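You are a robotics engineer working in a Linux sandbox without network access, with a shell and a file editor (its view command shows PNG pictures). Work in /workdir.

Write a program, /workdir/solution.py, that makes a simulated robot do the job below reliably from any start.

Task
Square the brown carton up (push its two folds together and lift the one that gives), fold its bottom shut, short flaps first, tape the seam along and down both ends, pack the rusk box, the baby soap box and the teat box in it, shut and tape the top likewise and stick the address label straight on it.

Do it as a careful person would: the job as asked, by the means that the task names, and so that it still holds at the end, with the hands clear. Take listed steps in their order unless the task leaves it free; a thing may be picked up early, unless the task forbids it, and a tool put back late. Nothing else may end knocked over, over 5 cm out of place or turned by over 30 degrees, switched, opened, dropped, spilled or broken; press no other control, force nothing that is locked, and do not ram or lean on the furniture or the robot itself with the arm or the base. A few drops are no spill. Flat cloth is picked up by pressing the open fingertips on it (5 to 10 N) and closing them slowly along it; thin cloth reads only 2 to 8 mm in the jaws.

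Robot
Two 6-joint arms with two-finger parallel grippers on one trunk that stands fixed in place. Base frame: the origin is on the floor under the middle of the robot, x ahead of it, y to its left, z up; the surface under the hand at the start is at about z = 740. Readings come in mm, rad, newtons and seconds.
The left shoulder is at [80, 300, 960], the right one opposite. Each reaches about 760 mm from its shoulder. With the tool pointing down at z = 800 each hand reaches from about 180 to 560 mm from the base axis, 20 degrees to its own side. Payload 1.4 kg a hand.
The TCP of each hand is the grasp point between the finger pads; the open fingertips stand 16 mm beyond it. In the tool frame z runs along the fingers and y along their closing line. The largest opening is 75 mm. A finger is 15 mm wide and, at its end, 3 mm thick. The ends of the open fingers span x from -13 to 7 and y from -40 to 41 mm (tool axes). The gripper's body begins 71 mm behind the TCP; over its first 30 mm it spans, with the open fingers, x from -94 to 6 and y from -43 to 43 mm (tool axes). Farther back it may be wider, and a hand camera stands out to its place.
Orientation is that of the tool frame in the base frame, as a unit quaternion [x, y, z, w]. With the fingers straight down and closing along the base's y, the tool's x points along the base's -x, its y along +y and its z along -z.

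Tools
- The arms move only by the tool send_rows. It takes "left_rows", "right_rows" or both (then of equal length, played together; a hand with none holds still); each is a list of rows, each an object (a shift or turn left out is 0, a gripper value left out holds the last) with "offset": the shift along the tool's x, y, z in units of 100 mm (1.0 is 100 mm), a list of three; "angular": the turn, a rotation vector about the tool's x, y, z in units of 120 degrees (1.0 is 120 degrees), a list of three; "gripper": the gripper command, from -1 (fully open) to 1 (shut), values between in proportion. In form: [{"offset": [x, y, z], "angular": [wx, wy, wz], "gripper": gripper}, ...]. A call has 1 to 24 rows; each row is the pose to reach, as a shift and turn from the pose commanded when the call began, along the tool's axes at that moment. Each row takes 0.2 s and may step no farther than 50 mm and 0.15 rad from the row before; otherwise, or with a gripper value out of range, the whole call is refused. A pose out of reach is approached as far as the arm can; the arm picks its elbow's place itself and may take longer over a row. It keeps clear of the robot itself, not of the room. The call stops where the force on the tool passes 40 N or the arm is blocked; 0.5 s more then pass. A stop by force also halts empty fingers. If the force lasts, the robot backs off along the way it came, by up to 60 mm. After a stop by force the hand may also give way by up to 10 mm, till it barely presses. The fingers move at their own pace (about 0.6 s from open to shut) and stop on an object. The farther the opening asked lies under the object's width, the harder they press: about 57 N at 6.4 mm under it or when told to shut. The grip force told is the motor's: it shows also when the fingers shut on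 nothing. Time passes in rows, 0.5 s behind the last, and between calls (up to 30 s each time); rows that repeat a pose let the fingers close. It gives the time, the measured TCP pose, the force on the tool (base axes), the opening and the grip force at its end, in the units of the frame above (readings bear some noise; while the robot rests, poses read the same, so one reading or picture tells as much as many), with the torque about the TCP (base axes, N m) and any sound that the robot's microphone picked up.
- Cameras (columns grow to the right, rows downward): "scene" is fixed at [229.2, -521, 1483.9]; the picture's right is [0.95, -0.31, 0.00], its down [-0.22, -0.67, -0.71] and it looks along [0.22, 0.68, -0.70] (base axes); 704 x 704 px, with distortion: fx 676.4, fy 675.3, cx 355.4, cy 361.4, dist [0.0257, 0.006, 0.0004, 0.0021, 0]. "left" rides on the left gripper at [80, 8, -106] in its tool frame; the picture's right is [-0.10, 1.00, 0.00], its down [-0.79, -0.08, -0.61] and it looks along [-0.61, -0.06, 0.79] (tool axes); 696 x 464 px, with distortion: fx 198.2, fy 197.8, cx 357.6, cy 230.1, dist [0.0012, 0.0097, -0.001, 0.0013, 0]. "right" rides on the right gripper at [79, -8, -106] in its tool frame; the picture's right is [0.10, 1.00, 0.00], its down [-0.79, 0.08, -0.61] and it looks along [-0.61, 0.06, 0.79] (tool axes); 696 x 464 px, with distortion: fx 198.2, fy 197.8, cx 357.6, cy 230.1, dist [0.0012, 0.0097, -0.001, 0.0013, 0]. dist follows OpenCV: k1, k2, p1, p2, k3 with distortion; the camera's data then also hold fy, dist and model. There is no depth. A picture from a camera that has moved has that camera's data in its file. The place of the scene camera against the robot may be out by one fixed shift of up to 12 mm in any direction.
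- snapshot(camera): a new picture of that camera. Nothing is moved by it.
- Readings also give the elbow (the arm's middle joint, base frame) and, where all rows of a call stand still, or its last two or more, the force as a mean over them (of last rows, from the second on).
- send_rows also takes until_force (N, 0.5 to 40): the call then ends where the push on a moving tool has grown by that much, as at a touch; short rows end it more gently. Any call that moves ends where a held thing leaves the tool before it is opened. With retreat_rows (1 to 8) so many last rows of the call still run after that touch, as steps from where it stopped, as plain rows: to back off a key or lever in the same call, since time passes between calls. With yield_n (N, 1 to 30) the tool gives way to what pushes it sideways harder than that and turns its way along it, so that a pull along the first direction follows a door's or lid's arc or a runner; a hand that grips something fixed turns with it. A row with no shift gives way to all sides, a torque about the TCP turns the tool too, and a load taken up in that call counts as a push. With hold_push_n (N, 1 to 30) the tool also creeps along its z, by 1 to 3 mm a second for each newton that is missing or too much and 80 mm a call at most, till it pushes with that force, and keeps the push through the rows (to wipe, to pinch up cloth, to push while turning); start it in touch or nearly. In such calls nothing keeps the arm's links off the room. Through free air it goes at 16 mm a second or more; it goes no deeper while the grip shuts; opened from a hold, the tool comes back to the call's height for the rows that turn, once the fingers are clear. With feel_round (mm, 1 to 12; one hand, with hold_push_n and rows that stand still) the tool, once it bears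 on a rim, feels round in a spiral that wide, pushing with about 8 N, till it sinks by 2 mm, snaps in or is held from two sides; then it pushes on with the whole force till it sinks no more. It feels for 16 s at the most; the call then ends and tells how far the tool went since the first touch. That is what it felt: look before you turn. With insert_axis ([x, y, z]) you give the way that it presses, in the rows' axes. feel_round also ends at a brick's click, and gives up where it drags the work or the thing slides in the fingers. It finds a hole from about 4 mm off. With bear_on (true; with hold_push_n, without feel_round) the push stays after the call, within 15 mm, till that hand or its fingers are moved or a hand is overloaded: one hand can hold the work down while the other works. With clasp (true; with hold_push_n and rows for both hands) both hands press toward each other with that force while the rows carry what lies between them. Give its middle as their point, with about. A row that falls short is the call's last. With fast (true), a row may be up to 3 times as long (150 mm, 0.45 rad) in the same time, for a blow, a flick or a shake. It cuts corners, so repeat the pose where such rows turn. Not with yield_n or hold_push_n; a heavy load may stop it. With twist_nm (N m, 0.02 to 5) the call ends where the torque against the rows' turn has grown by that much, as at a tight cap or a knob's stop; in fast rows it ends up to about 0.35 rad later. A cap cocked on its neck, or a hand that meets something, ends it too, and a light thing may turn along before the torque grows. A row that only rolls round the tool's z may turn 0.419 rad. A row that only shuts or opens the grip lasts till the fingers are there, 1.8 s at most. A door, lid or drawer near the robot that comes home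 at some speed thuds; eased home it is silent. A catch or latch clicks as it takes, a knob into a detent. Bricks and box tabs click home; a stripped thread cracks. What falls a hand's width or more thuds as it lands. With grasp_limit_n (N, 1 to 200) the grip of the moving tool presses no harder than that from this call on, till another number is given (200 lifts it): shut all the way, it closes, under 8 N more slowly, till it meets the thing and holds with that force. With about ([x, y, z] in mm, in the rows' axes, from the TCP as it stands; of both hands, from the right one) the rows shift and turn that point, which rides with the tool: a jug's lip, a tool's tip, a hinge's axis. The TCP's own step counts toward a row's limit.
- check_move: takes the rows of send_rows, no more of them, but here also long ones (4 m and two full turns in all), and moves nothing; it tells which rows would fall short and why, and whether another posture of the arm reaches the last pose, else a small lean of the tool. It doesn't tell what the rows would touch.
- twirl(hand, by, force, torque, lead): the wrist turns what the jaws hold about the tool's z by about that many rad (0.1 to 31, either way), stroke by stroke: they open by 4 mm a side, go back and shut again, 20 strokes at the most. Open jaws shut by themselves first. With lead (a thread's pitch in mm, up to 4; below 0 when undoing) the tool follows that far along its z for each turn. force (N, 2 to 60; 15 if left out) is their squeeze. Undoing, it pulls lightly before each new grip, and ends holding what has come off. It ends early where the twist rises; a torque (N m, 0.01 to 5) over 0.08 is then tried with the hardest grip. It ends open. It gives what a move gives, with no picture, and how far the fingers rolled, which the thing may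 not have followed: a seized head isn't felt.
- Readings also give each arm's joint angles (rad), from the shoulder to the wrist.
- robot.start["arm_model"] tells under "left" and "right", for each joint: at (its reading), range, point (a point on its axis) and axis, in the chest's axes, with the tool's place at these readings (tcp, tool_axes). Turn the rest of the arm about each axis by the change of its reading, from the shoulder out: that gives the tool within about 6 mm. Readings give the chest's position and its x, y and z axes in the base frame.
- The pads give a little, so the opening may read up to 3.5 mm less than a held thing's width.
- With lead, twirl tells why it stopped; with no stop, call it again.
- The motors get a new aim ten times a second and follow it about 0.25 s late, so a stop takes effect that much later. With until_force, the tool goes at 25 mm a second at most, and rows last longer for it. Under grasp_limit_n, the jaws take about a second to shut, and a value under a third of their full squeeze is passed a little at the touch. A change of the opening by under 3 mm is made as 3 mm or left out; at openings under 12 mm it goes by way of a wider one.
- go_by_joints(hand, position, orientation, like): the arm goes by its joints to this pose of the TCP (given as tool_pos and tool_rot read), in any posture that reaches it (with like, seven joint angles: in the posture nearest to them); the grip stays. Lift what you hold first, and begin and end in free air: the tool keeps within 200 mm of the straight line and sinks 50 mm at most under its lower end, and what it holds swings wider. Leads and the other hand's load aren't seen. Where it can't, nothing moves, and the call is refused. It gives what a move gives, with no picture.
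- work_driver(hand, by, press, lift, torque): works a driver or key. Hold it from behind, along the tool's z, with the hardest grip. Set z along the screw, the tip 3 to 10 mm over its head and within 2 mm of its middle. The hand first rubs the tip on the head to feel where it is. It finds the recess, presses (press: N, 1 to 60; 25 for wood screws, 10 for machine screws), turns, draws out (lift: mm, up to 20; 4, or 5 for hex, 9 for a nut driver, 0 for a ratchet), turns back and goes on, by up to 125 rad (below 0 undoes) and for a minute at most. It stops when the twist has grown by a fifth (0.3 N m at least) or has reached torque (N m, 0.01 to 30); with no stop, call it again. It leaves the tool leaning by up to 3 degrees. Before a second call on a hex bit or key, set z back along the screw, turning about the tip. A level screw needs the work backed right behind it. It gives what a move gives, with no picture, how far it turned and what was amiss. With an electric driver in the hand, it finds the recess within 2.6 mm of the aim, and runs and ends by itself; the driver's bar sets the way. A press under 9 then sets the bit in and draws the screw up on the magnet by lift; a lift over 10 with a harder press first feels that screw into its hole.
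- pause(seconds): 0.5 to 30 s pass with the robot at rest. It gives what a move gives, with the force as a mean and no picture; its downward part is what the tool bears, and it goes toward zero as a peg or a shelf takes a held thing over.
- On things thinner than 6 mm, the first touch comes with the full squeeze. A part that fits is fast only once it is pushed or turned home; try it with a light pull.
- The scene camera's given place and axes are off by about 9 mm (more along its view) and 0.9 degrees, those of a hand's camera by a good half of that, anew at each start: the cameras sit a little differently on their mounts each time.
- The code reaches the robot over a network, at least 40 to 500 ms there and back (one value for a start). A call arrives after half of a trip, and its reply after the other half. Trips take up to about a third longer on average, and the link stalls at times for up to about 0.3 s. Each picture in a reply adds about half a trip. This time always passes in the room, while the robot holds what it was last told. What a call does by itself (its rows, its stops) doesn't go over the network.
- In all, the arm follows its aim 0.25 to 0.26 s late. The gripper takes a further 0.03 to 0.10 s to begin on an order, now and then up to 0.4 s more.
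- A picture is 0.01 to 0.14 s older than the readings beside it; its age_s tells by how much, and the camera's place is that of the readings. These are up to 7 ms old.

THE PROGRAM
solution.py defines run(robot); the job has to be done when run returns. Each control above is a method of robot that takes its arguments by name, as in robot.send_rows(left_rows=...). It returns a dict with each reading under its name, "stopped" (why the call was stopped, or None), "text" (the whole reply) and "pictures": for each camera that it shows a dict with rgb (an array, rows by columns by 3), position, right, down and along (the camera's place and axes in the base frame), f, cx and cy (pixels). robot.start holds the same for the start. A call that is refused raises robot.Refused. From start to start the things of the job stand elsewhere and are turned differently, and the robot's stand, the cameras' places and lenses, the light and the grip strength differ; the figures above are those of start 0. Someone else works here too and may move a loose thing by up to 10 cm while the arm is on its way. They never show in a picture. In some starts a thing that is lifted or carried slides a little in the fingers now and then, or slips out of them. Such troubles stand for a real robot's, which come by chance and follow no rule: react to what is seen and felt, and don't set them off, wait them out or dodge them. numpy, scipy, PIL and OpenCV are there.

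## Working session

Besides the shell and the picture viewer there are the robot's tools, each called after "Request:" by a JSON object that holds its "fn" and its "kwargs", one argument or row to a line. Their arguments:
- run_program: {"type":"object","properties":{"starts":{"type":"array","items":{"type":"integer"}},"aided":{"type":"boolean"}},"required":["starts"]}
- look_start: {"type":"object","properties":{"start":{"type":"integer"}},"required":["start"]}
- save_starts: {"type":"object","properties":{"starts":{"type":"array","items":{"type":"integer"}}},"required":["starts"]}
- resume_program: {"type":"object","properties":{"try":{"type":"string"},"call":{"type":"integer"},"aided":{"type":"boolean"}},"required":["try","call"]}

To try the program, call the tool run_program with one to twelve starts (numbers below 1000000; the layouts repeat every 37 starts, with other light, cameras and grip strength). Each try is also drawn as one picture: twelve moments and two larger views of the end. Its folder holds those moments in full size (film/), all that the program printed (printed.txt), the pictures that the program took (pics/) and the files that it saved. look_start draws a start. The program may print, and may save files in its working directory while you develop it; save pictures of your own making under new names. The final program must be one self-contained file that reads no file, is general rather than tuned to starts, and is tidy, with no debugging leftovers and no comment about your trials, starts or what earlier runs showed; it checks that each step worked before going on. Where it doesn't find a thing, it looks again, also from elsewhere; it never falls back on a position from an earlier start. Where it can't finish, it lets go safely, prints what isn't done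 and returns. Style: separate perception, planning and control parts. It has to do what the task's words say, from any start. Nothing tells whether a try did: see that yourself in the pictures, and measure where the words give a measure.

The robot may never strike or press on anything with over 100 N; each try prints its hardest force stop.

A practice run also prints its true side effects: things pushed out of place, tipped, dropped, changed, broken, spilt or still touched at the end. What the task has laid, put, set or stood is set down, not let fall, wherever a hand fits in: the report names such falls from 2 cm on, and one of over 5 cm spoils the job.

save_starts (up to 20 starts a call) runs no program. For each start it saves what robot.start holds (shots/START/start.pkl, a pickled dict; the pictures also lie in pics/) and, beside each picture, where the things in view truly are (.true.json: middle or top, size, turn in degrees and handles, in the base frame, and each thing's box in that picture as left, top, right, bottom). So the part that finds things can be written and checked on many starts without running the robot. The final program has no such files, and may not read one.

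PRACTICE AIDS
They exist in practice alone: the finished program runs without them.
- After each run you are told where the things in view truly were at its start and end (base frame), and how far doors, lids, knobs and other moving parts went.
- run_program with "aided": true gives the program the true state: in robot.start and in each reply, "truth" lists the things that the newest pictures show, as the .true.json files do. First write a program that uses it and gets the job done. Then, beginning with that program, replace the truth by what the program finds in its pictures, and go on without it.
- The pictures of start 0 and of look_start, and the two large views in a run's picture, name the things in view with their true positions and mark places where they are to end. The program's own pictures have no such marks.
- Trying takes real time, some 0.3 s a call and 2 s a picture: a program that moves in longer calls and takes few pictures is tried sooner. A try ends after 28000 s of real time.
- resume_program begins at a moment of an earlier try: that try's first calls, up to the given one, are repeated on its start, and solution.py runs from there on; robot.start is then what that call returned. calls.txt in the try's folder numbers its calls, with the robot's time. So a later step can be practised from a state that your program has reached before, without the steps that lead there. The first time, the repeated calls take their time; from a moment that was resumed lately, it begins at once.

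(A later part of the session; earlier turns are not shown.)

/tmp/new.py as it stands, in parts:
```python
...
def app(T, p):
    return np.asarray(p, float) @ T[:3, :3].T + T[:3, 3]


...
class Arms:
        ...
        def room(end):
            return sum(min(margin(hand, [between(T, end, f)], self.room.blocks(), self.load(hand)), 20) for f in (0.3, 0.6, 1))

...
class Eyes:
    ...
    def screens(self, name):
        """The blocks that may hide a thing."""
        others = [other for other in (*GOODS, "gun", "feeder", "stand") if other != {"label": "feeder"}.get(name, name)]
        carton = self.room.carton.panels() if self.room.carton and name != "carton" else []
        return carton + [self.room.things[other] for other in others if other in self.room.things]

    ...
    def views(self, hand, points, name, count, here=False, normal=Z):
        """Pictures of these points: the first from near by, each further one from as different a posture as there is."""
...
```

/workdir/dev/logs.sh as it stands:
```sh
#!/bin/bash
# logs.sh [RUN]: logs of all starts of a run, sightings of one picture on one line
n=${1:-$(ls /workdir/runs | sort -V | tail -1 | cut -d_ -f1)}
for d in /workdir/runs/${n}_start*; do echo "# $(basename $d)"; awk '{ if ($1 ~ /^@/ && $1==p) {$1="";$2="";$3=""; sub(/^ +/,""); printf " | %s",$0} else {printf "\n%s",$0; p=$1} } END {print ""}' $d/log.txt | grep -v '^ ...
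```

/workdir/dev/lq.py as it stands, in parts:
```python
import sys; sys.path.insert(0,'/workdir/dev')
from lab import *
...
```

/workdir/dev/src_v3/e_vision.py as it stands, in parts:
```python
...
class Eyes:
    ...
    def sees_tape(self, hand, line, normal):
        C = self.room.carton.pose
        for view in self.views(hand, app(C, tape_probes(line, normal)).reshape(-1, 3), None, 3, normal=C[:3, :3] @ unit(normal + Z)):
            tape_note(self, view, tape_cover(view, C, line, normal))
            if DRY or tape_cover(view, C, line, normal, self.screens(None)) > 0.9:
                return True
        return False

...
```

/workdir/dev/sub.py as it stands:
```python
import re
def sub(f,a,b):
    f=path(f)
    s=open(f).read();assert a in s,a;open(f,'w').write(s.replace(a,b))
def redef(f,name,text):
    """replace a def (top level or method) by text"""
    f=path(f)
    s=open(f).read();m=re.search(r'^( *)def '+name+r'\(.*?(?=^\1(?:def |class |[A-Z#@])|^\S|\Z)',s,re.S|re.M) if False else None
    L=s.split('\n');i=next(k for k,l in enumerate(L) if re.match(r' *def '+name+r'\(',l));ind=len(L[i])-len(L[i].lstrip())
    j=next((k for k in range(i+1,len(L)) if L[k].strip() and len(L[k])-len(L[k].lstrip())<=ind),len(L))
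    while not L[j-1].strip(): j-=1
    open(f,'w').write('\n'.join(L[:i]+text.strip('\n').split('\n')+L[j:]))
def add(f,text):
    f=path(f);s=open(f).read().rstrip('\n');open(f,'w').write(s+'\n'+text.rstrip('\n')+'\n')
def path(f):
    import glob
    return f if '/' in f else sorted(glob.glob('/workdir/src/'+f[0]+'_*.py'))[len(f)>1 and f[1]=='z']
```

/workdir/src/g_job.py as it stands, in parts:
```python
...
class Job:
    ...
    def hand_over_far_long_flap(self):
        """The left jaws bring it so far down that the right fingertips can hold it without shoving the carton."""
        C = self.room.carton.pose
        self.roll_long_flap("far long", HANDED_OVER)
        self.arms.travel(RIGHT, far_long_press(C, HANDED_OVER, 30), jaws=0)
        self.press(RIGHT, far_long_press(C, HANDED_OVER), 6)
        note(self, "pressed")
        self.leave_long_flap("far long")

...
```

```bash
cd /workdir && cp dev/final_v4.py solution.py; dev/logs.sh | sed -E 's/ (bb|fb|lb|lw|rb)=[0-9]+//g' | grep -v "wall\[" | cut -c1-130 | tail -n +9 | head -50
```

```text
regain left False [ 0.5 -0.7  0.2 -0.1 -0.1  0.1]
apart [44, 31, 22]
@293 find_tumbled l cart [14,22,19,9,11,13] NO [0,90,90,90,90]
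@296 find_tumbled l cart [12,19,20,18,11,10] NO [0,90,90,90,90]
@298 find_tumbled l cart [8,33,22,17,10,11] [-1,-3,36]~38 [-1,90,90,90,90]
@300 find_tumbled l cart [33,32,17,18,12,11] [0,-5,36]~39 [-1,90,90,90,90]
apart [109, 38, 85]
@309 find_tumbled l cart [29,22,28,27,14,5] [1,-5,36]~38 [-1,90,90,90,90]
@311 tape l 0.25
@314 tape l 0.17
@317 tape l 0.75
@319 tumble r cart [26,3,3,4,2,2] [1,-1,0]~4 [-1,90,90,90,90]
@322 tumble l cart [25,6,6,6,6,13] [0,0,0]~4 [-1,90,90,90,90]
[730] clasp -6 Le[2,14,-10]F[0,-6,1] Re[0,-14,-8]F[0,7,0] d[0,2,0] -0.1deg t90
[732] clasp -7 Le[1,18,-10]F[0,-7,0] Re[-1,-17,-8]F[1,8,-2] d[0,2,0] -0.1deg t90
[733] clasp -7 Le[3,20,-15]F[0,-8,2] Re[0,-19,-16]F[0,6,4] d[-1,3,7] -0.1deg t89
[738] clasp -6 Le[-5,19,-15]F[1,-9,0] Re[4,-19,-14]F[-1,9,1] d[-1,2,5] 0.0deg t88
[739] clasp -6 Le[-6,19,-13]F[1,-13,-5] Re[3,-16,-9]F[-1,11,-2] d[-1,2,-1] 0.0deg t90
@334 turn_over l cart [21,23,23,9,23,4] [-3,-6,0]~2 [1,90,90,90,90]
[749] end d[3,6,0] 0.3deg t90
pick rusk box [0. 0.] 35
@336 pick l rusk [57,57] [-1,-2,0]-1 
@338 glance pick l rusk [56,55,20,20] [0,0] [-1,-2,0]-1
@342 stow l cart [34,34,16,19,5,16] [1,0,0]~2 [-2,-1,-1,-3,2]
@345 glance stow l cart [29,29,7,17] [-4,-4] [1,0,0]~2
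lowered 0 1.7
[780] down d[-1,0,0] 0.3deg t90
@354 pack l rusk [37,37] [-3,-3,0]-1 
== pack the rusk box: call 354 t 786
```

```bash
cd /workdir && python3 - <<'EOF'
import glob,cv2,numpy as np
P=sorted(glob.glob('runs/130_start948316/pics/*.png'))
print(' '.join(p.split('/')[-1][:5] for p in P[45:105]))
def cut(p,s=.9):
    im=cv2.imread(p)[0:270,200:520]; im=(255*(im/255.)**0.7).astype(np.uint8); cv2.putText(im,p.split('/')[-1][:5],(3,16),0,.6,(0,255,255),2); return cv2.resize(im,None,fx=s,fy=s,interpolation=cv2.INTER_AREA)
cv2.imwrite('m.png',np.hstack([cut(f'runs/134_start575634/v/{n}.png') for n in (225,228,230,244,247)]))
EOF
```

```text
298_r 301_l 317_l 319_l 322_l 327_l 330_l 338_l 340_l 343_l 348_l 351_l 361_l 363_l 366_l 371_l 374_l 381_l 384_r 386_r 389_r 394_l 444_l 452_r 454_r 457_r 459_r 469_l 477_r 479_r 482_r 484_r 489_r 526_r 528_l 531_l 533_l 536_r 539_l 543_l 547_l 549_r 552_r 571_r 574_r 576_r 588_r
```

View /workdir/m.png

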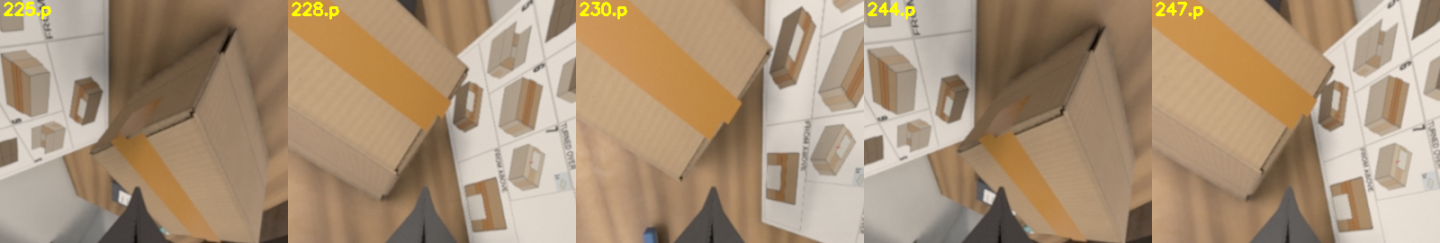

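```bash
cd /workdir && python3 - <<'EOF'
import sys; sys.path.insert(0,'/workdir/dev')
from sub import *
sub('e','''        C = self.room.carton.pose
        for view in self.views(hand, app(C, tape_probes''','''        """Tells if tape covers a line on the carton; less is asked of the ends, which are seen only at a slant."""
        C, enough = self.room.carton.pose, 0.9 if normal[2] else 0.8
        for view in self.views(hand, app(C, tape_probes''')
sub('e','self.screens(None)) > 0.9:','self.screens(None)) > enough:')
import glob,cv2,numpy as np,re
P=sorted(glob.glob('runs/130_start948316/pics/*.png'))
print(' '.join(p.split('/')[-1][:5] for p in P[25:47]))
def cut(p,s=.66):
    im=cv2.imread(p)[0:270,200:520]; im=(255*(im/255.)**0.7).astype(np.uint8); cv2.putText(im,p.split('/')[-1][:5],(3,16),0,.6,(0,255,255),2); return cv2.resize(im,None,fx=s,fy=s,interpolation=cv2.INTER_AREA)
cv2.imwrite('m.png',np.hstack([cut(p) for p in P[39:45]+[P[60]]]))
EOF
```

```text
120_r 125_r 127_r 130_r 187_l 195_r 198_r 201_r 211_l 219_r 222_r 224_r 229_r 266_l 268_l 270_l 273_r 277_r 280_l 295_r 298_r 301_l
```

View /workdir/m.png

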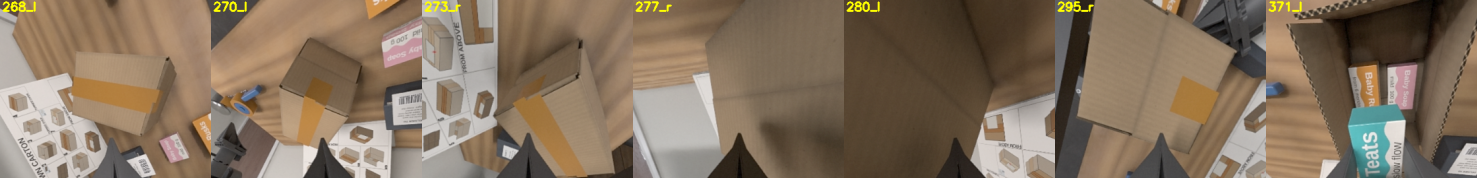

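```bash
cd /workdir && python3 dev/final.py && cp solution.py dev/final_v5.py && diff dev/final_v4.py solution.py | grep -c '^[<>]'
```

```text
unused: []
2317 lines; longest 141
34
```

Request:
{"fn": "run_program", "kwargs": {
  "starts": [189970,513352,476362,842194,821631,115105,833577,932920,969015,520691]
}}

```text
start 189970: the program ran to its end; ended at 1025 s after 514 calls; force stops 0; side effects: none; picture: runs/137_start189970/film.png
truly, at the start (base frame, mm): brown carton middle [486.0, -45.0, 742.0], turned -90.0 degrees; rusk box middle [385.0, 177.0, 760.0], turned -87.0 degrees; brown carton inside top [441.0, -45.0, 818.0], turned -90.0 degrees; baby soap box middle [491.0, 170.0, 756.0], turned -90.0 degrees; teat box middle [448.0, 355.0, 760.0], turned -18.0 degrees; address label middle [620.0, 190.0, 815.0], turned -90.0 degrees; brown carton left bottom flap middle [401.0, -10.0, 748.0], turned to 0.0 degrees (shut 90.0, open 0.0); brown carton front bottom flap middle [397.0, -45.0, 742.0], turned to 0.0 degrees (shut 90.0, open 0.0); brown carton back bottom flap middle [397.0, -195.0, 751.0], turned to 0.0 degrees (shut 90.0, open 0.0); brown carton right bottom flap middle [401.0, -230.0, 744.0], turned to -0.0 degrees (shut 90.0, open 0.0); brown carton left wall middle [486.0, -10.0, 748.0], turned to 2.0 degrees (shut 90.0, open 0.0); brown carton back wall middle [486.0, -195.0, 751.0], turned to 178.0 degrees (shut 90.0, open 0.0); brown carton right wall middle [486.0, -230.0, 744.0], turned to 2.0 degrees (shut 90.0, open 0.0); brown carton left top flap middle [571.0, -10.0, 748.0], turned to 0.0 degrees (shut 90.0, open 0.0); brown carton front top flap middle [575.0, -45.0, 742.0], turned to 0.0 degrees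 (shut 90.0, open 0.0); brown carton back top flap middle [575.0, -195.0, 751.0], turned to 0.0 degrees (shut 90.0, open 0.0)
truly, at the end (base frame, mm): brown carton middle [418.0, -128.0, 792.0], turned 132.0 degrees; address label middle [452.0, -98.0, 845.0], turned -138.0 degrees; blue tape gun middle [513.0, -489.0, 769.0], turned 8.0 degrees; brown carton front top flap middle [447.0, -103.0, 843.0], turned to 90.3 degrees (shut 90.0, open 0.0); brown carton left top flap middle [523.0, -132.0, 839.0], turned to 89.9 degrees (shut 90.0, open 0.0); brown carton left wall middle [549.0, -160.0, 792.0], turned to 88.9 degrees (shut 90.0, open 0.0); brown carton front bottom flap middle [447.0, -103.0, 742.0], turned to 90.0 degrees (shut 90.0, open 0.0); brown carton back top flap middle [503.0, -50.0, 843.0], turned to 90.2 degrees (shut 90.0, open 0.0); brown carton right top flap middle [426.0, -21.0, 839.0], turned to 90.0 degrees (shut 90.0, open 0.0); brown carton right wall middle [400.0, 7.0, 792.0], turned to 88.9 degrees (shut 90.0, open 0.0); cooktop dial middle [70.0, 609.0, 887.0], turned to 210.0 degrees (shut 210.0, open 0.0); label feeder middle [646.0, 190.0, 777.0], turned -90.0 degrees; brown carton back wall middle [531.0, -24.0, 792.0], turned to 91.1 degrees (shut 90.0, open 0.0)
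truly, parts that move: brown carton left bottom flap turns from 90 (shut) to 0 (open) degrees: 0 at the start, -9 to 158.9 on the way, 89.7 at the end; brown carton front bottom flap turns from 90 (shut) to 0 (open) degrees: 0 at the start, 0 to 90.3 on the way, 90 at the end; brown carton back bottom flap turns from 90 (shut) to 0 (open) degrees: 0 at the start, -1.9 to 90.3 on the way, 90 at the end; brown carton right bottom flap turns from 90 (shut) to 0 (open) degrees: -0 at the start, -0 to 90 on the way, 89.7 at the end; brown carton left wall turns from 90 (shut) to 0 (open) degrees: 2 at the start, 2 to 135 on the way, 88.9 at the end; brown carton back wall turns from 90 (shut) to 0 (open) degrees: 178 at the start, 45 to 178 on the way, 91.1 at the end; brown carton right wall turns from 90 (shut) to 0 (open) degrees: 2 at the start, 2 to 135 on the way, 88.9 at the end; brown carton left top flap turns from 90 (shut) to 0 (open) degrees: 0 at the start, -0.8 to 91.9 on the way, 89.9 at the end
Trying to pack the baby soap box: stopped in row 6 (left hand): the held thing left the tool; the commanded pose is now the measured one
The carton is packed, taped and labelled.

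start 513352: the program ran to its end; ended at 982 s after 497 calls; force stops 0; side effects: none; picture: runs/137_start513352/film.png
truly, at the start (base frame, mm): brown carton middle [386.0, -45.0, 742.0], turned -90.0 degrees; rusk box middle [296.0, 170.0, 760.0], turned -90.0 degrees; brown carton inside top [341.0, -45.0, 818.0], turned -90.0 degrees; baby soap box middle [391.0, 170.0, 756.0], turned -90.0 degrees; teat box middle [365.0, 344.0, 760.0], turned -52.0 degrees; address label middle [520.0, 190.0, 815.0], turned -90.0 degrees; brown carton left bottom flap middle [301.0, -10.0, 748.0], turned to 0.0 degrees (shut 90.0, open 0.0); brown carton front bottom flap middle [297.0, -45.0, 742.0], turned to 0.0 degrees (shut 90.0, open 0.0); brown carton left wall middle [386.0, -10.0, 748.0], turned to 2.0 degrees (shut 90.0, open 0.0); brown carton back bottom flap middle [297.0, -195.0, 751.0], turned to 0.0 degrees (shut 90.0, open 0.0); brown carton back wall middle [386.0, -195.0, 751.0], turned to 178.0 degrees (shut 90.0, open 0.0); label feeder middle [546.0, 190.0, 777.0], turned -90.0 degrees; brown carton right bottom flap middle [301.0, -230.0, 744.0], turned to -0.0 degrees (shut 90.0, open 0.0); brown carton left top flap middle [471.0, -10.0, 748.0], turned to 0.0 degrees (shut 90.0, open 0.0); brown carton front top flap middle [475.0, -45.0, 742.0], turned to 0.0 degrees (shut 90.0, open 0.0); brown carton right wall middle [386.0, -230.0, 744.0], turned to 2.0 degrees (shut 90.0, open 0.0)
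truly, at the end (base frame, mm): brown carton middle [412.0, -126.0, 792.0], turned 131.0 degrees; address label middle [446.0, -96.0, 846.0], turned -140.0 degrees; blue tape gun middle [428.0, -485.0, 769.0], turned 3.0 degrees; brown carton front top flap middle [441.0, -101.0, 843.0], turned to 90.3 degrees (shut 90.0, open 0.0); brown carton left top flap middle [517.0, -131.0, 839.0], turned to 89.9 degrees (shut 90.0, open 0.0); brown carton left wall middle [543.0, -160.0, 792.0], turned to 89.2 degrees (shut 90.0, open 0.0); label feeder middle [546.0, 190.0, 777.0], turned -90.0 degrees; brown carton front bottom flap middle [441.0, -101.0, 742.0], turned to 90.0 degrees (shut 90.0, open 0.0); brown carton back top flap middle [498.0, -49.0, 843.0], turned to 90.2 degrees (shut 90.0, open 0.0); brown carton right top flap middle [422.0, -19.0, 839.0], turned to 89.9 degrees (shut 90.0, open 0.0); brown carton right wall middle [397.0, 10.0, 792.0], turned to 89.2 degrees (shut 90.0, open 0.0); brown carton back wall middle [527.0, -24.0, 792.0], turned to 90.8 degrees (shut 90.0, open 0.0); carton leaflet middle [740.0, -163.0, 873.0], turned -90.0 degrees
truly, parts that move: brown carton left bottom flap turns from 90 (shut) to 0 (open) degrees: 0 at the start, -8.9 to 158 on the way, 89.7 at the end; brown carton front bottom flap turns from 90 (shut) to 0 (open) degrees: 0 at the start, -1.8 to 90.3 on the way, 90 at the end; brown carton left wall turns from 90 (shut) to 0 (open) degrees: 2 at the start, 2 to 135 on the way, 89.2 at the end; brown carton back bottom flap turns from 90 (shut) to 0 (open) degrees: 0 at the start, -1.4 to 90.3 on the way, 90 at the end; brown carton back wall turns from 90 (shut) to 0 (open) degrees: 178 at the start, 45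 to 178 on the way, 90.8 at the end; brown carton right bottom flap turns from 90 (shut) to 0 (open) degrees: -0 at the start, -0 to 96.5 on the way, 89.7 at the end; brown carton left top flap turns from 90 (shut) to 0 (open) degrees: 0 at the start, -1.5 to 91.8 on the way, 89.9 at the end; brown carton front top flap turns from 90 (shut) to 0 (open) degrees: 0 at the start, -4.3 to 90.3 on the way, 90.3 at the end
The carton is packed, taped and labelled.

start 476362: the program ran to its end; ended at 993 s after 505 calls; force stops 0; side effects: none; picture: runs/137_start476362/film.png
truly, at the start (base frame, mm): brown carton middle [436.0, -45.0, 742.0], turned -90.0 degrees; rusk box middle [346.0, 174.0, 760.0], turned -87.0 degrees; brown carton inside top [391.0, -45.0, 818.0], turned -90.0 degrees; baby soap box middle [441.0, 170.0, 756.0], turned -90.0 degrees; teat box middle [403.0, 348.0, 760.0], turned -85.0 degrees; address label middle [570.0, 190.0, 815.0], turned -90.0 degrees; brown carton left bottom flap middle [351.0, -10.0, 748.0], turned to 0.0 degrees (shut 90.0, open 0.0); brown carton front bottom flap middle [347.0, -45.0, 742.0], turned to 0.0 degrees (shut 90.0, open 0.0); brown carton left wall middle [436.0, -10.0, 748.0], turned to 2.0 degrees (shut 90.0, open 0.0); brown carton back bottom flap middle [347.0, -195.0, 751.0], turned to 0.0 degrees (shut 90.0, open 0.0); brown carton right bottom flap middle [351.0, -230.0, 744.0], turned to -0.0 degrees (shut 90.0, open 0.0); brown carton back wall middle [436.0, -195.0, 751.0], turned to 178.0 degrees (shut 90.0, open 0.0); brown carton left top flap middle [521.0, -10.0, 748.0], turned to 0.0 degrees (shut 90.0, open 0.0); brown carton right wall middle [436.0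, -230.0, 744.0], turned to 2.0 degrees (shut 90.0, open 0.0); brown carton front top flap middle [525.0, -45.0, 742.0], turned to 0.0 degrees (shut 90.0, open 0.0); brown carton back top flap middle [525.0, -195.0, 751.0], turned to 0.0 degrees (shut 90.0, open 0.0)
truly, at the end (base frame, mm): brown carton middle [413.0, -127.0, 792.0], turned 131.0 degrees; address label middle [445.0, -97.0, 846.0], turned -139.0 degrees; blue tape gun middle [488.0, -441.0, 769.0], turned 3.0 degrees; brown carton front top flap middle [442.0, -102.0, 843.0], turned to 90.2 degrees (shut 90.0, open 0.0); brown carton left top flap middle [518.0, -131.0, 839.0], turned to 89.9 degrees (shut 90.0, open 0.0); brown carton left wall middle [544.0, -159.0, 792.0], turned to 88.7 degrees (shut 90.0, open 0.0); brown carton front bottom flap middle [442.0, -102.0, 742.0], turned to 90.0 degrees (shut 90.0, open 0.0); label feeder middle [596.0, 190.0, 777.0], turned -90.0 degrees; brown carton back top flap middle [498.0, -48.0, 843.0], turned to 90.2 degrees (shut 90.0, open 0.0); brown carton right wall middle [396.0, 9.0, 792.0], turned to 88.7 degrees (shut 90.0, open 0.0); brown carton right top flap middle [422.0, -20.0, 839.0], turned to 89.9 degrees (shut 90.0, open 0.0); brown carton back wall middle [526.0, -23.0, 792.0], turned to 91.3 degrees (shut 90.0, open 0.0)
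truly, parts that move: brown carton left bottom flap turns from 90 (shut) to 0 (open) degrees: 0 at the start, -9.1 to 158.7 on the way, 89.7 at the end; brown carton front bottom flap turns from 90 (shut) to 0 (open) degrees: 0 at the start, -1 to 90.3 on the way, 90 at the end; brown carton left wall turns from 90 (shut) to 0 (open) degrees: 2 at the start, 2 to 135 on the way, 88.7 at the end; brown carton back bottom flap turns from 90 (shut) to 0 (open) degrees: 0 at the start, -1.9 to 90.3 on the way, 90 at the end; brown carton right bottom flap turns from 90 (shut) to 0 (open) degrees: -0 at the start, -0 to 91.5 on the way, 89.7 at the end; brown carton back wall turns from 90 (shut) to 0 (open) degrees: 178 at the start, 45 to 178 on the way, 91.3 at the end; brown carton left top flap turns from 90 (shut) to 0 (open) degrees: 0 at the start, -0.2 to 91.1 on the way, 89.9 at the end; brown carton right wall turns from 90 (shut) to 0 (open) degrees: 2 at the start, 2 to 135 on the way, 88.7 at the end
The carton is packed, taped and labelled.

start 842194: the program ran to its end; ended at 1021 s after 496 calls; force stops 0; side effects: none; picture: runs/137_start842194/film.png
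truly, at the start (base frame, mm): brown carton middle [386.0, 55.0, 742.0], turned -90.0 degrees; rusk box middle [296.0, 270.0, 760.0], turned -90.0 degrees; brown carton inside top [341.0, 55.0, 818.0], turned -90.0 degrees; baby soap box middle [392.0, 275.0, 756.0], turned -84.0 degrees; teat box middle [370.0, 444.0, 760.0], turned -2.0 degrees; address label middle [520.0, 290.0, 815.0], turned -90.0 degrees; brown carton front bottom flap middle [297.0, 55.0, 742.0], turned to 0.0 degrees (shut 90.0, open 0.0); brown carton left bottom flap middle [301.0, 90.0, 748.0], turned to 0.0 degrees (shut 90.0, open 0.0); brown carton back bottom flap middle [297.0, -95.0, 751.0], turned to 0.0 degrees (shut 90.0, open 0.0); brown carton left wall middle [386.0, 90.0, 748.0], turned to 2.0 degrees (shut 90.0, open 0.0); brown carton back wall middle [386.0, -95.0, 751.0], turned to 178.0 degrees (shut 90.0, open 0.0); brown carton left top flap middle [471.0, 90.0, 748.0], turned to 0.0 degrees (shut 90.0, open 0.0); brown carton front top flap middle [475.0, 55.0, 742.0], turned to 0.0 degrees (shut 90.0, open 0.0); brown carton back top flap middle [475.0, -95.0, 751.0], turned to 0.0 degrees (shut 90.0, open 0.0); label feeder middle [546.0, 290.0, 777.0], turned -90.0 degrees
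truly, at the end (base frame, mm): brown carton middle [421.0, -129.0, 792.0], turned 132.0 degrees; address label middle [456.0, -96.0, 845.0], turned -138.0 degrees; blue tape gun middle [443.0, -389.0, 769.0], turned 13.0 degrees; label feeder middle [546.0, 290.0, 777.0], turned -90.0 degrees; brown carton front top flap middle [450.0, -103.0, 843.0], turned to 90.3 degrees (shut 90.0, open 0.0); brown carton left top flap middle [526.0, -131.0, 839.0], turned to 89.9 degrees (shut 90.0, open 0.0); brown carton left wall middle [553.0, -159.0, 792.0], turned to 88.9 degrees (shut 90.0, open 0.0); brown carton front bottom flap middle [450.0, -103.0, 742.0], turned to 90.0 degrees (shut 90.0, open 0.0); brown carton back top flap middle [505.0, -49.0, 843.0], turned to 90.2 degrees (shut 90.0, open 0.0); brown carton right wall middle [402.0, 7.0, 792.0], turned to 88.9 degrees (shut 90.0, open 0.0); brown carton right top flap middle [428.0, -21.0, 839.0], turned to 89.9 degrees (shut 90.0, open 0.0); brown carton back wall middle [533.0, -24.0, 792.0], turned to 91.1 degrees (shut 90.0, open 0.0)
truly, parts that move: brown carton front bottom flap turns from 90 (shut) to 0 (open) degrees: 0 at the start, -0.9 to 90.3 on the way, 90 at the end; brown carton left bottom flap turns from 90 (shut) to 0 (open) degrees: 0 at the start, -8.7 to 157.7 on the way, 89.7 at the end; brown carton back bottom flap turns from 90 (shut) to 0 (open) degrees: 0 at the start, -1.4 to 90.3 on the way, 90 at the end; brown carton left wall turns from 90 (shut) to 0 (open) degrees: 2 at the start, 2 to 135 on the way, 88.9 at the end; brown carton back wall turns from 90 (shut) to 0 (open) degrees: 178 at the start, 45 to 178 on the way, 91.1 at the end; brown carton left top flap turns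 from 90 (shut) to 0 (open) degrees: 0 at the start, -0.3 to 90 on the way, 89.9 at the end; brown carton front top flap turns from 90 (shut) to 0 (open) degrees: 0 at the start, -1.6 to 90.3 on the way, 90.3 at the end; brown carton back top flap turns from 90 (shut) to 0 (open) degrees: 0 at the start, -1.7 to 90.3 on the way, 90.2 at the end
The carton is packed, taped and labelled.

start 821631: the program ran to its end; ended at 794 s after 331 calls; force stops 0; side effects: none; picture: runs/137_start821631/film.png
truly, at the start (base frame, mm): brown carton middle [483.0, -65.0, 742.0], turned -89.0 degrees; rusk box middle [389.0, 172.0, 760.0], turned -94.0 degrees; brown carton inside top [439.0, -66.0, 818.0], turned -89.0 degrees; baby soap box middle [491.0, 170.0, 756.0], turned -90.0 degrees; teat box middle [482.0, 345.0, 760.0], turned 137.0 degrees; address label middle [620.0, 190.0, 815.0], turned -90.0 degrees; brown carton left bottom flap middle [398.0, -32.0, 748.0], turned to 0.0 degrees (shut 90.0, open 0.0); brown carton front bottom flap middle [394.0, -67.0, 742.0], turned to 0.0 degrees (shut 90.0, open 0.0); brown carton back bottom flap middle [397.0, -217.0, 751.0], turned to 0.0 degrees (shut 90.0, open 0.0); brown carton left wall middle [483.0, -30.0, 748.0], turned to 2.0 degrees (shut 90.0, open 0.0); brown carton right bottom flap middle [402.0, -252.0, 744.0], turned to -0.0 degrees (shut 90.0, open 0.0); brown carton back wall middle [486.0, -215.0, 751.0], turned to 178.0 degrees (shut 90.0, open 0.0); brown carton right wall middle [487.0, -250.0, 744.0], turned to 2.0 degrees (shut 90.0, open 0.0); brown carton left top flap middle [567.0, -28.0, 748.0], turned to 0.0 degrees (shut 90.0, open 0.0); brown carton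 front top flap middle [572.0, -63.0, 742.0], turned to 0.0 degrees (shut 90.0, open 0.0); label feeder middle [646.0, 190.0, 777.0], turned -90.0 degrees
truly, at the end (base frame, mm): brown carton middle [368.0, -132.0, 792.0], turned -175.0 degrees; rusk box middle [389.0, 172.0, 760.0], turned -94.0 degrees; baby soap box middle [491.0, 170.0, 756.0], turned -90.0 degrees; teat box middle [482.0, 345.0, 760.0], turned 137.0 degrees; address label middle [620.0, 190.0, 815.0], turned -90.0 degrees; blue tape gun middle [397.0, -434.0, 769.0], turned -95.0 degrees; brown carton front top flap middle [367.0, -123.0, 880.0], turned to 13.8 degrees (shut 90.0, open 0.0); brown carton back top flap middle [350.0, 11.0, 880.0], turned to 14.0 degrees (shut 90.0, open 0.0); brown carton front bottom flap middle [364.0, -94.0, 742.0], turned to 90.2 degrees (shut 90.0, open 0.0); brown carton right top flap middle [248.0, -67.0, 877.0], turned to 1.2 degrees (shut 90.0, open 0.0); brown carton left top flap middle [470.0, -45.0, 877.0], turned to -0.1 degrees (shut 90.0, open 0.0); brown carton back wall middle [350.0, 20.0, 792.0], turned to 91.6 degrees (shut 90.0, open 0.0); brown carton right wall middle [247.0, -67.0, 792.0], turned to 88.4 degrees (shut 90.0, open 0.0); brown carton left wall middle [470.0, -45.0, 792.0], turned to 88.4 degrees (shut 90.0, open 0.0); brown carton right bottom flap middle [285.0, -62.0, 746.0], turned to 89.9 degrees (shut 90.0, open 0.0); brown carton left bottom flap middle [432.0, -50.0, 746.0], turned to 89.9 degrees (shut 90.0, open 0.0)
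truly, parts that move: brown carton left bottom flap turns from 90 (shut) to 0 (open) degrees: 0 at the start, -9.4 to 158.5 on the way, 89.9 at the end; brown carton front bottom flap turns from 90 (shut) to 0 (open) degrees: 0 at the start, 0 to 90.3 on the way, 90.2 at the end; brown carton back bottom flap turns from 90 (shut) to 0 (open) degrees: 0 at the start, -2.2 to 90.3 on the way, 90.2 at the end; brown carton left wall turns from 90 (shut) to 0 (open) degrees: 2 at the start, 2 to 135 on the way, 88.4 at the end; brown carton right bottom flap turns from 90 (shut) to 0 (open) degrees: -0 at the start, -0 to 90 on the way, 89.9 at the end; brown carton back wall turns from 90 (shut) to 0 (open) degrees: 178 at the start, 45 to 178 on the way, 91.6 at the end; brown carton right wall turns from 90 (shut) to 0 (open) degrees: 2 at the start, 2 to 135 on the way, 88.4 at the end; brown carton left top flap turns from 90 (shut) to 0 (open) degrees: 0 at the start, -0.1 to 0 on the way, -0.1 at the end
Trying to turn the carton over: the carton is not between the hands
Trying to turn the carton over: the carton is not to be seen
Trying to turn the carton over: the carton is not to be seen
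Trying to turn the carton over: the carton is not to be seen
Not done: turn the carton over, pack the rusk box, pack the baby soap box, pack the teat box, fold the top, tape the top, take the label, stick the label on, put the tape gun back

start 115105: the program ran to its end; ended at 1008 s after 492 calls; force stops 0; side effects: none; picture: runs/137_start115105/film.png
truly, at the start (base frame, mm): brown carton middle [386.0, 5.0, 742.0], turned -90.0 degrees; rusk box middle [287.0, 225.0, 760.0], turned -79.0 degrees; brown carton inside top [341.0, 5.0, 818.0], turned -90.0 degrees; baby soap box middle [391.0, 220.0, 756.0], turned -90.0 degrees; teat box middle [354.0, 395.0, 760.0], turned 25.0 degrees; address label middle [520.0, 240.0, 815.0], turned -90.0 degrees; brown carton front bottom flap middle [297.0, 5.0, 742.0], turned to 0.0 degrees (shut 90.0, open 0.0); brown carton left bottom flap middle [301.0, 40.0, 748.0], turned to 0.0 degrees (shut 90.0, open 0.0); brown carton back bottom flap middle [297.0, -145.0, 751.0], turned to 0.0 degrees (shut 90.0, open 0.0); brown carton left wall middle [386.0, 40.0, 748.0], turned to 2.0 degrees (shut 90.0, open 0.0); brown carton back wall middle [386.0, -145.0, 751.0], turned to 178.0 degrees (shut 90.0, open 0.0); brown carton right bottom flap middle [301.0, -180.0, 744.0], turned to -0.0 degrees (shut 90.0, open 0.0); brown carton right wall middle [386.0, -180.0, 744.0], turned to 2.0 degrees (shut 90.0, open 0.0); brown carton left top flap middle [471.0, 40.0, 748.0], turned to 0.0 degrees (shut 90.0, open 0.0); brown carton front top flap middle [475.0, 5.0, 742.0], turned to 0.0 degrees (shut 90.0, open 0.0); brown carton back top flap middle [475.0, -145.0, 751.0], turned to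 0.0 degrees (shut 90.0, open 0.0)
truly, at the end (base frame, mm): brown carton middle [413.0, -129.0, 792.0], turned 131.0 degrees; address label middle [450.0, -99.0, 845.0], turned -139.0 degrees; blue tape gun middle [398.0, -434.0, 769.0], turned -1.0 degrees; brown carton front top flap middle [442.0, -104.0, 843.0], turned to 90.3 degrees (shut 90.0, open 0.0); brown carton left top flap middle [518.0, -133.0, 839.0], turned to 89.9 degrees (shut 90.0, open 0.0); label feeder middle [546.0, 240.0, 777.0], turned -90.0 degrees; brown carton left wall middle [544.0, -161.0, 792.0], turned to 88.9 degrees (shut 90.0, open 0.0); brown carton front bottom flap middle [442.0, -104.0, 742.0], turned to 90.0 degrees (shut 90.0, open 0.0); brown carton back top flap middle [498.0, -51.0, 843.0], turned to 90.2 degrees (shut 90.0, open 0.0); brown carton right top flap middle [422.0, -21.0, 839.0], turned to 90.0 degrees (shut 90.0, open 0.0); brown carton right wall middle [396.0, 7.0, 792.0], turned to 88.9 degrees (shut 90.0, open 0.0); brown carton back wall middle [527.0, -25.0, 792.0], turned to 91.1 degrees (shut 90.0, open 0.0)
truly, parts that move: brown carton front bottom flap turns from 90 (shut) to 0 (open) degrees: 0 at the start, -0.6 to 90.3 on the way, 90 at the end; brown carton left bottom flap turns from 90 (shut) to 0 (open) degrees: 0 at the start, -9 to 159.3 on the way, 89.7 at the end; brown carton back bottom flap turns from 90 (shut) to 0 (open) degrees: 0 at the start, -1.4 to 90.3 on the way, 90 at the end; brown carton left wall turns from 90 (shut) to 0 (open) degrees: 2 at the start, 2 to 135 on the way, 88.9 at the end; brown carton back wall turns from 90 (shut) to 0 (open) degrees: 178 at the start, 45 to 178 on the way, 91.1 at the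 end; brown carton right bottom flap turns from 90 (shut) to 0 (open) degrees: -0 at the start, -0.1 to 90 on the way, 89.7 at the end; brown carton right wall turns from 90 (shut) to 0 (open) degrees: 2 at the start, 2 to 135 on the way, 88.9 at the end; brown carton left top flap turns from 90 (shut) to 0 (open) degrees: 0 at the start, -0.5 to 90 on the way, 89.9 at the end
The carton is packed, taped and labelled.

start 833577: the program ran to its end; ended at 923 s after 466 calls; force stops 0; side effects: rusks was dropped, not set down; rusk box was let fall 16 cm into its place; picture: runs/137_start833577/film.png
truly, at the start (base frame, mm): brown carton middle [486.0, -45.0, 742.0], turned -90.0 degrees; rusk box middle [373.0, 177.0, 760.0], turned -80.0 degrees; brown carton inside top [441.0, -45.0, 818.0], turned -90.0 degrees; baby soap box middle [491.0, 170.0, 756.0], turned -90.0 degrees; teat box middle [460.0, 292.0, 760.0], turned -79.0 degrees; address label middle [620.0, 190.0, 815.0], turned -90.0 degrees; brown carton left bottom flap middle [401.0, -10.0, 748.0], turned to 0.0 degrees (shut 90.0, open 0.0); brown carton front bottom flap middle [397.0, -45.0, 742.0], turned to 0.0 degrees (shut 90.0, open 0.0); brown carton back bottom flap middle [397.0, -195.0, 751.0], turned to 0.0 degrees (shut 90.0, open 0.0); brown carton left wall middle [486.0, -10.0, 748.0], turned to 2.0 degrees (shut 90.0, open 0.0); brown carton right bottom flap middle [401.0, -230.0, 744.0], turned to -0.0 degrees (shut 90.0, open 0.0); brown carton back wall middle [486.0, -195.0, 751.0], turned to 178.0 degrees (shut 90.0, open 0.0); brown carton right wall middle [486.0, -230.0, 744.0], turned to 2.0 degrees (shut 90.0, open 0.0); label feeder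 middle [646.0, 190.0, 777.0], turned -90.0 degrees; brown carton left top flap middle [571.0, -10.0, 748.0], turned to 0.0 degrees (shut 90.0, open 0.0); brown carton front top flap middle [575.0, -45.0, 742.0], turned to 0.0 degrees (shut 90.0, open 0.0)
truly, at the end (base frame, mm): brown carton middle [441.0, -144.0, 792.0], turned -128.0 degrees; rusk box middle [359.0, -51.0, 767.0], turned 54.0 degrees; baby soap box middle [414.0, 142.0, 756.0], turned -93.0 degrees; teat box middle [460.0, 292.0, 760.0], turned -79.0 degrees; address label middle [620.0, 190.0, 815.0], turned -90.0 degrees; blue tape gun middle [397.0, -441.0, 769.0], turned -95.0 degrees; brown carton right top flap middle [310.0, -186.0, 877.0], turned to -0.0 degrees (shut 90.0, open 0.0); brown carton right wall middle [310.0, -185.0, 792.0], turned to 88.8 degrees (shut 90.0, open 0.0); brown carton front top flap middle [411.0, -120.0, 846.0], turned to 85.3 degrees (shut 90.0, open 0.0); brown carton back top flap middle [317.0, -51.0, 881.0], turned to -0.8 degrees (shut 90.0, open 0.0); brown carton back wall middle [318.0, -51.0, 792.0], turned to 91.2 degrees (shut 90.0, open 0.0); brown carton left top flap middle [448.0, -9.0, 877.0], turned to -0.0 degrees (shut 90.0, open 0.0); cooktop dial middle [70.0, 609.0, 887.0], turned to 210.0 degrees (shut 210.0, open 0.0); label feeder middle [646.0, 190.0, 777.0], turned -90.0 degrees; brown carton left wall middle [448.0, -9.0, 792.0], turned to 88.8 degrees (shut 90.0, open 0.0)
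truly, parts that move: brown carton left bottom flap turns from 90 (shut) to 0 (open) degrees: 0 at the start, -8.1 to 159.7 on the way, 90 at the end; brown carton front bottom flap turns from 90 (shut) to 0 (open) degrees: 0 at the start, -1.4 to 90.3 on the way, 90.3 at the end; brown carton back bottom flap turns from 90 (shut) to 0 (open) degrees: 0 at the start, -1.4 to 90.3 on the way, 90.3 at the end; brown carton left wall turns from 90 (shut) to 0 (open) degrees: 2 at the start, 2 to 135 on the way, 88.8 at the end; brown carton right bottom flap turns from 90 (shut) to 0 (open) degrees: -0 at the start, -0 to 98 on the way, 90 at the end; brown carton back wall turns from 90 (shut) to 0 (open) degrees: 178 at the start, 45 to 178 on the way, 91.2 at the end; brown carton right wall turns from 90 (shut) to 0 (open) degrees: 2 at the start, 2 to 135 on the way, 88.8 at the end; brown carton left top flap turns from 90 (shut) to 0 (open) degrees: 0 at the start, -0.1 to 0 on the way, -0 at the end
Trying to turn the carton over: the carton is not between the hands
Trying to pack the baby soap box: the carton is not to be seen
Trying to pack the baby soap box: the carton is not to be seen
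Trying to pack the baby soap box: the carton is not to be seen
Trying to pack the baby soap box: the carton is not to be seen
Not done: pack the baby soap box, pack the teat box, fold the top, tape the top, take the label, stick the label on, put the tape gun back

start 932920: the program ran to its end; ended at 1002 s after 495 calls; force stops 0; side effects: none; picture: runs/137_start932920/film.png
truly, at the start (base frame, mm): brown carton middle [386.0, 5.0, 742.0], turned -90.0 degrees; rusk box middle [288.0, 222.0, 760.0], turned -92.0 degrees; brown carton inside top [341.0, 5.0, 818.0], turned -90.0 degrees; baby soap box middle [392.0, 223.0, 756.0], turned -88.0 degrees; teat box middle [366.0, 400.0, 760.0], turned 41.0 degrees; address label middle [520.0, 240.0, 815.0], turned -90.0 degrees; brown carton left bottom flap middle [301.0, 40.0, 748.0], turned to 0.0 degrees (shut 90.0, open 0.0); brown carton front bottom flap middle [297.0, 5.0, 742.0], turned to 0.0 degrees (shut 90.0, open 0.0); brown carton left wall middle [386.0, 40.0, 748.0], turned to 2.0 degrees (shut 90.0, open 0.0); brown carton back bottom flap middle [297.0, -145.0, 751.0], turned to 0.0 degrees (shut 90.0, open 0.0); brown carton back wall middle [386.0, -145.0, 751.0], turned to 178.0 degrees (shut 90.0, open 0.0); brown carton right bottom flap middle [301.0, -180.0, 744.0], turned to -0.0 degrees (shut 90.0, open 0.0); brown carton left top flap middle [471.0, 40.0, 748.0], turned to 0.0 degrees (shut 90.0, open 0.0); brown carton front top flap middle [475.0, 5.0, 742.0], turned to 0.0 degrees (shut 90.0, open 0.0); label feeder middle [546.0, 240.0, 777.0], turned -90.0 degrees; brown carton right wall middle [386.0, -180.0, 744.0], turned to 2.0 degrees (shut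 90.0, open 0.0)
truly, at the end (base frame, mm): brown carton middle [411.0, -126.0, 792.0], turned 131.0 degrees; address label middle [445.0, -87.0, 845.0], turned -138.0 degrees; blue tape gun middle [400.0, -446.0, 769.0], turned 6.0 degrees; brown carton front top flap middle [440.0, -101.0, 843.0], turned to 90.3 degrees (shut 90.0, open 0.0); brown carton left top flap middle [516.0, -130.0, 839.0], turned to 90.0 degrees (shut 90.0, open 0.0); label feeder middle [546.0, 240.0, 777.0], turned -90.0 degrees; brown carton left wall middle [542.0, -159.0, 792.0], turned to 88.6 degrees (shut 90.0, open 0.0); brown carton front bottom flap middle [440.0, -101.0, 742.0], turned to 90.0 degrees (shut 90.0, open 0.0); brown carton back top flap middle [496.0, -48.0, 843.0], turned to 90.2 degrees (shut 90.0, open 0.0); brown carton right wall middle [395.0, 10.0, 792.0], turned to 88.6 degrees (shut 90.0, open 0.0); brown carton right top flap middle [420.0, -18.0, 839.0], turned to 90.0 degrees (shut 90.0, open 0.0); brown carton back wall middle [525.0, -23.0, 792.0], turned to 91.4 degrees (shut 90.0, open 0.0)
truly, parts that move: brown carton left bottom flap turns from 90 (shut) to 0 (open) degrees: 0 at the start, -9 to 161.2 on the way, 89.7 at the end; brown carton front bottom flap turns from 90 (shut) to 0 (open) degrees: 0 at the start, -1.4 to 90.3 on the way, 90 at the end; brown carton left wall turns from 90 (shut) to 0 (open) degrees: 2 at the start, 2 to 135 on the way, 88.6 at the end; brown carton back bottom flap turns from 90 (shut) to 0 (open) degrees: 0 at the start, -1.4 to 90.3 on the way, 90 at the end; brown carton back wall turns from 90 (shut) to 0 (open) degrees: 178 at the start, 45 to 178 on the way, 91.4 at the end; brown carton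 right bottom flap turns from 90 (shut) to 0 (open) degrees: -0 at the start, -0.1 to 90 on the way, 89.7 at the end; brown carton left top flap turns from 90 (shut) to 0 (open) degrees: 0 at the start, -1.1 to 93.7 on the way, 90 at the end; brown carton front top flap turns from 90 (shut) to 0 (open) degrees: 0 at the start, -3.8 to 90.3 on the way, 90.3 at the end
The carton is packed, taped and labelled.

start 969015: the program ran to its end; ended at 871 s after 414 calls; force stops 0; side effects: none; picture: runs/137_start969015/film.png
truly, at the start (base frame, mm): brown carton middle [486.0, -45.0, 742.0], turned -90.0 degrees; rusk box middle [387.0, 178.0, 760.0], turned -95.0 degrees; brown carton inside top [441.0, -45.0, 818.0], turned -90.0 degrees; baby soap box middle [491.0, 170.0, 756.0], turned -90.0 degrees; teat box middle [495.0, 357.0, 760.0], turned -76.0 degrees; address label middle [620.0, 190.0, 815.0], turned -90.0 degrees; brown carton front bottom flap middle [397.0, -45.0, 742.0], turned to 0.0 degrees (shut 90.0, open 0.0); brown carton left bottom flap middle [401.0, -10.0, 748.0], turned to 0.0 degrees (shut 90.0, open 0.0); brown carton back bottom flap middle [397.0, -195.0, 751.0], turned to 0.0 degrees (shut 90.0, open 0.0); brown carton right bottom flap middle [401.0, -230.0, 744.0], turned to -0.0 degrees (shut 90.0, open 0.0); brown carton left wall middle [486.0, -10.0, 748.0], turned to 2.0 degrees (shut 90.0, open 0.0); brown carton back wall middle [486.0, -195.0, 751.0], turned to 178.0 degrees (shut 90.0, open 0.0); brown carton right wall middle [486.0, -230.0, 744.0], turned to 2.0 degrees (shut 90.0, open 0.0); brown carton left top flap middle [571.0, -10.0, 748.0], turned to 0.0 degrees (shut 90.0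, open 0.0); brown carton front top flap middle [575.0, -45.0, 742.0], turned to 0.0 degrees (shut 90.0, open 0.0); brown carton back top flap middle [575.0, -195.0, 751.0], turned to 0.0 degrees (shut 90.0, open 0.0)
truly, at the end (base frame, mm): brown carton middle [364.0, -119.0, 792.0], turned -175.0 degrees; rusk box middle [387.0, 178.0, 760.0], turned -95.0 degrees; brown carton inside top [356.0, -43.0, 748.0], turned -175.0 degrees; baby soap box middle [491.0, 170.0, 756.0], turned -90.0 degrees; teat box middle [495.0, 357.0, 760.0], turned -76.0 degrees; address label middle [620.0, 190.0, 815.0], turned -90.0 degrees; blue tape gun middle [398.0, -439.0, 769.0], turned -96.0 degrees; brown carton front top flap middle [361.0, -96.0, 873.0], turned to 37.9 degrees (shut 90.0, open 0.0); brown carton back top flap middle [345.0, 30.0, 881.0], turned to 5.5 degrees (shut 90.0, open 0.0); brown carton back wall middle [345.0, 33.0, 792.0], turned to 91.7 degrees (shut 90.0, open 0.0); brown carton front bottom flap middle [360.0, -81.0, 742.0], turned to 90.2 degrees (shut 90.0, open 0.0); brown carton right top flap middle [243.0, -54.0, 877.0], turned to 0.1 degrees (shut 90.0, open 0.0); brown carton left top flap middle [466.0, -32.0, 877.0], turned to 0.0 degrees (shut 90.0, open 0.0); brown carton right wall middle [243.0, -54.0, 792.0], turned to 88.3 degrees (shut 90.0, open 0.0); brown carton left wall middle [466.0, -32.0, 792.0], turned to 88.3 degrees (shut 90.0, open 0.0); brown carton right bottom flap middle [281.0, -49.0, 746.0], turned to 89.9 degrees (shut 90.0, open 0.0)
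truly, parts that move: brown carton front bottom flap turns from 90 (shut) to 0 (open) degrees: 0 at the start, -0.8 to 90.3 on the way, 90.2 at the end; brown carton left bottom flap turns from 90 (shut) to 0 (open) degrees: 0 at the start, -8.8 to 159.5 on the way, 89.9 at the end; brown carton back bottom flap turns from 90 (shut) to 0 (open) degrees: 0 at the start, -1.5 to 90.3 on the way, 90.2 at the end; brown carton right bottom flap turns from 90 (shut) to 0 (open) degrees: -0 at the start, -0.6 to 92.6 on the way, 89.9 at the end; brown carton left wall turns from 90 (shut) to 0 (open) degrees: 2 at the start, 2 to 135 on the way, 88.3 at the end; brown carton back wall turns from 90 (shut) to 0 (open) degrees: 178 at the start, 45 to 178 on the way, 91.7 at the end; brown carton right wall turns from 90 (shut) to 0 (open) degrees: 2 at the start, 2 to 135 on the way, 88.3 at the end; brown carton left top flap turns from 90 (shut) to 0 (open) degrees: 0 at the start, 0 to 0 on the way, 0 at the end
Trying to turn the carton over: the carton is not between the hands
Trying to turn the carton over: the carton is not to be seen
Trying to turn the carton over: the carton is not to be seen
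Trying to turn the carton over: the carton is not to be seen
Not done: turn the carton over, pack the rusk box, pack the baby soap box, pack the teat box, fold the top, tape the top, take the label, stick the label on, put the tape gun back

start 520691: the program ran to its end; ended at 898 s after 494 calls; force stops 0; side effects: none; picture: runs/137_start520691/film.png
truly, at the start (base frame, mm): brown carton middle [486.0, -45.0, 742.0], turned -90.0 degrees; rusk box middle [382.0, 170.0, 760.0], turned -90.0 degrees; brown carton inside top [441.0, -45.0, 818.0], turned -90.0 degrees; baby soap box middle [491.0, 179.0, 756.0], turned -90.0 degrees; teat box middle [446.0, 339.0, 760.0], turned -96.0 degrees; address label middle [620.0, 190.0, 815.0], turned -90.0 degrees; brown carton front bottom flap middle [397.0, -45.0, 742.0], turned to 0.0 degrees (shut 90.0, open 0.0); brown carton left bottom flap middle [401.0, -10.0, 748.0], turned to 0.0 degrees (shut 90.0, open 0.0); brown carton back bottom flap middle [397.0, -195.0, 751.0], turned to 0.0 degrees (shut 90.0, open 0.0); brown carton right bottom flap middle [401.0, -230.0, 744.0], turned to -0.0 degrees (shut 90.0, open 0.0); brown carton left wall middle [486.0, -10.0, 748.0], turned to 2.0 degrees (shut 90.0, open 0.0); brown carton back wall middle [486.0, -195.0, 751.0], turned to 178.0 degrees (shut 90.0, open 0.0); brown carton right wall middle [486.0, -230.0, 744.0], turned to 2.0 degrees (shut 90.0, open 0.0); brown carton left top flap middle [571.0, -10.0, 748.0], turned to 0.0 degrees (shut 90.0, open 0.0); label feeder middle [646.0, 190.0, 777.0], turned -90.0 degrees; brown carton front top flap middle [575.0, -45.0, 742.0], turned to 0.0 degrees (shut 90.0, open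 0.0)
truly, at the end (base frame, mm): brown carton middle [417.0, -130.0, 792.0], turned 134.0 degrees; address label middle [451.0, -99.0, 845.0], turned -136.0 degrees; blue tape gun middle [499.0, -456.0, 769.0], turned -3.0 degrees; brown carton front top flap middle [445.0, -104.0, 843.0], turned to 90.3 degrees (shut 90.0, open 0.0); brown carton left top flap middle [523.0, -130.0, 839.0], turned to 90.0 degrees (shut 90.0, open 0.0); brown carton left wall middle [550.0, -157.0, 792.0], turned to 89.6 degrees (shut 90.0, open 0.0); brown carton front bottom flap middle [445.0, -104.0, 742.0], turned to 90.0 degrees (shut 90.0, open 0.0); brown carton back top flap middle [500.0, -50.0, 843.0], turned to 90.3 degrees (shut 90.0, open 0.0); brown carton right top flap middle [421.0, -24.0, 839.0], turned to 90.0 degrees (shut 90.0, open 0.0); brown carton right wall middle [395.0, 4.0, 792.0], turned to 89.6 degrees (shut 90.0, open 0.0); label feeder middle [646.0, 190.0, 777.0], turned -90.0 degrees; brown carton back wall middle [527.0, -23.0, 792.0], turned to 90.4 degrees (shut 90.0, open 0.0)
truly, parts that move: brown carton front bottom flap turns from 90 (shut) to 0 (open) degrees: 0 at the start, -0.4 to 90.3 on the way, 90 at the end; brown carton left bottom flap turns from 90 (shut) to 0 (open) degrees: 0 at the start, -9.3 to 158.5 on the way, 89.7 at the end; brown carton back bottom flap turns from 90 (shut) to 0 (open) degrees: 0 at the start, -1.4 to 90.3 on the way, 90 at the end; brown carton right bottom flap turns from 90 (shut) to 0 (open) degrees: -0 at the start, -0 to 90 on the way, 89.7 at the end; brown carton left wall turns from 90 (shut) to 0 (open) degrees: 2 at the start, 2 to 135 on the way, 89.6 at the end; brown carton back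 wall turns from 90 (shut) to 0 (open) degrees: 178 at the start, 45 to 178 on the way, 90.4 at the end; brown carton right wall turns from 90 (shut) to 0 (open) degrees: 2 at the start, 2 to 135 on the way, 89.6 at the end; brown carton left top flap turns from 90 (shut) to 0 (open) degrees: 0 at the start, -1.1 to 90 on the way, 90 at the end
The carton is packed, taped and labelled.
```

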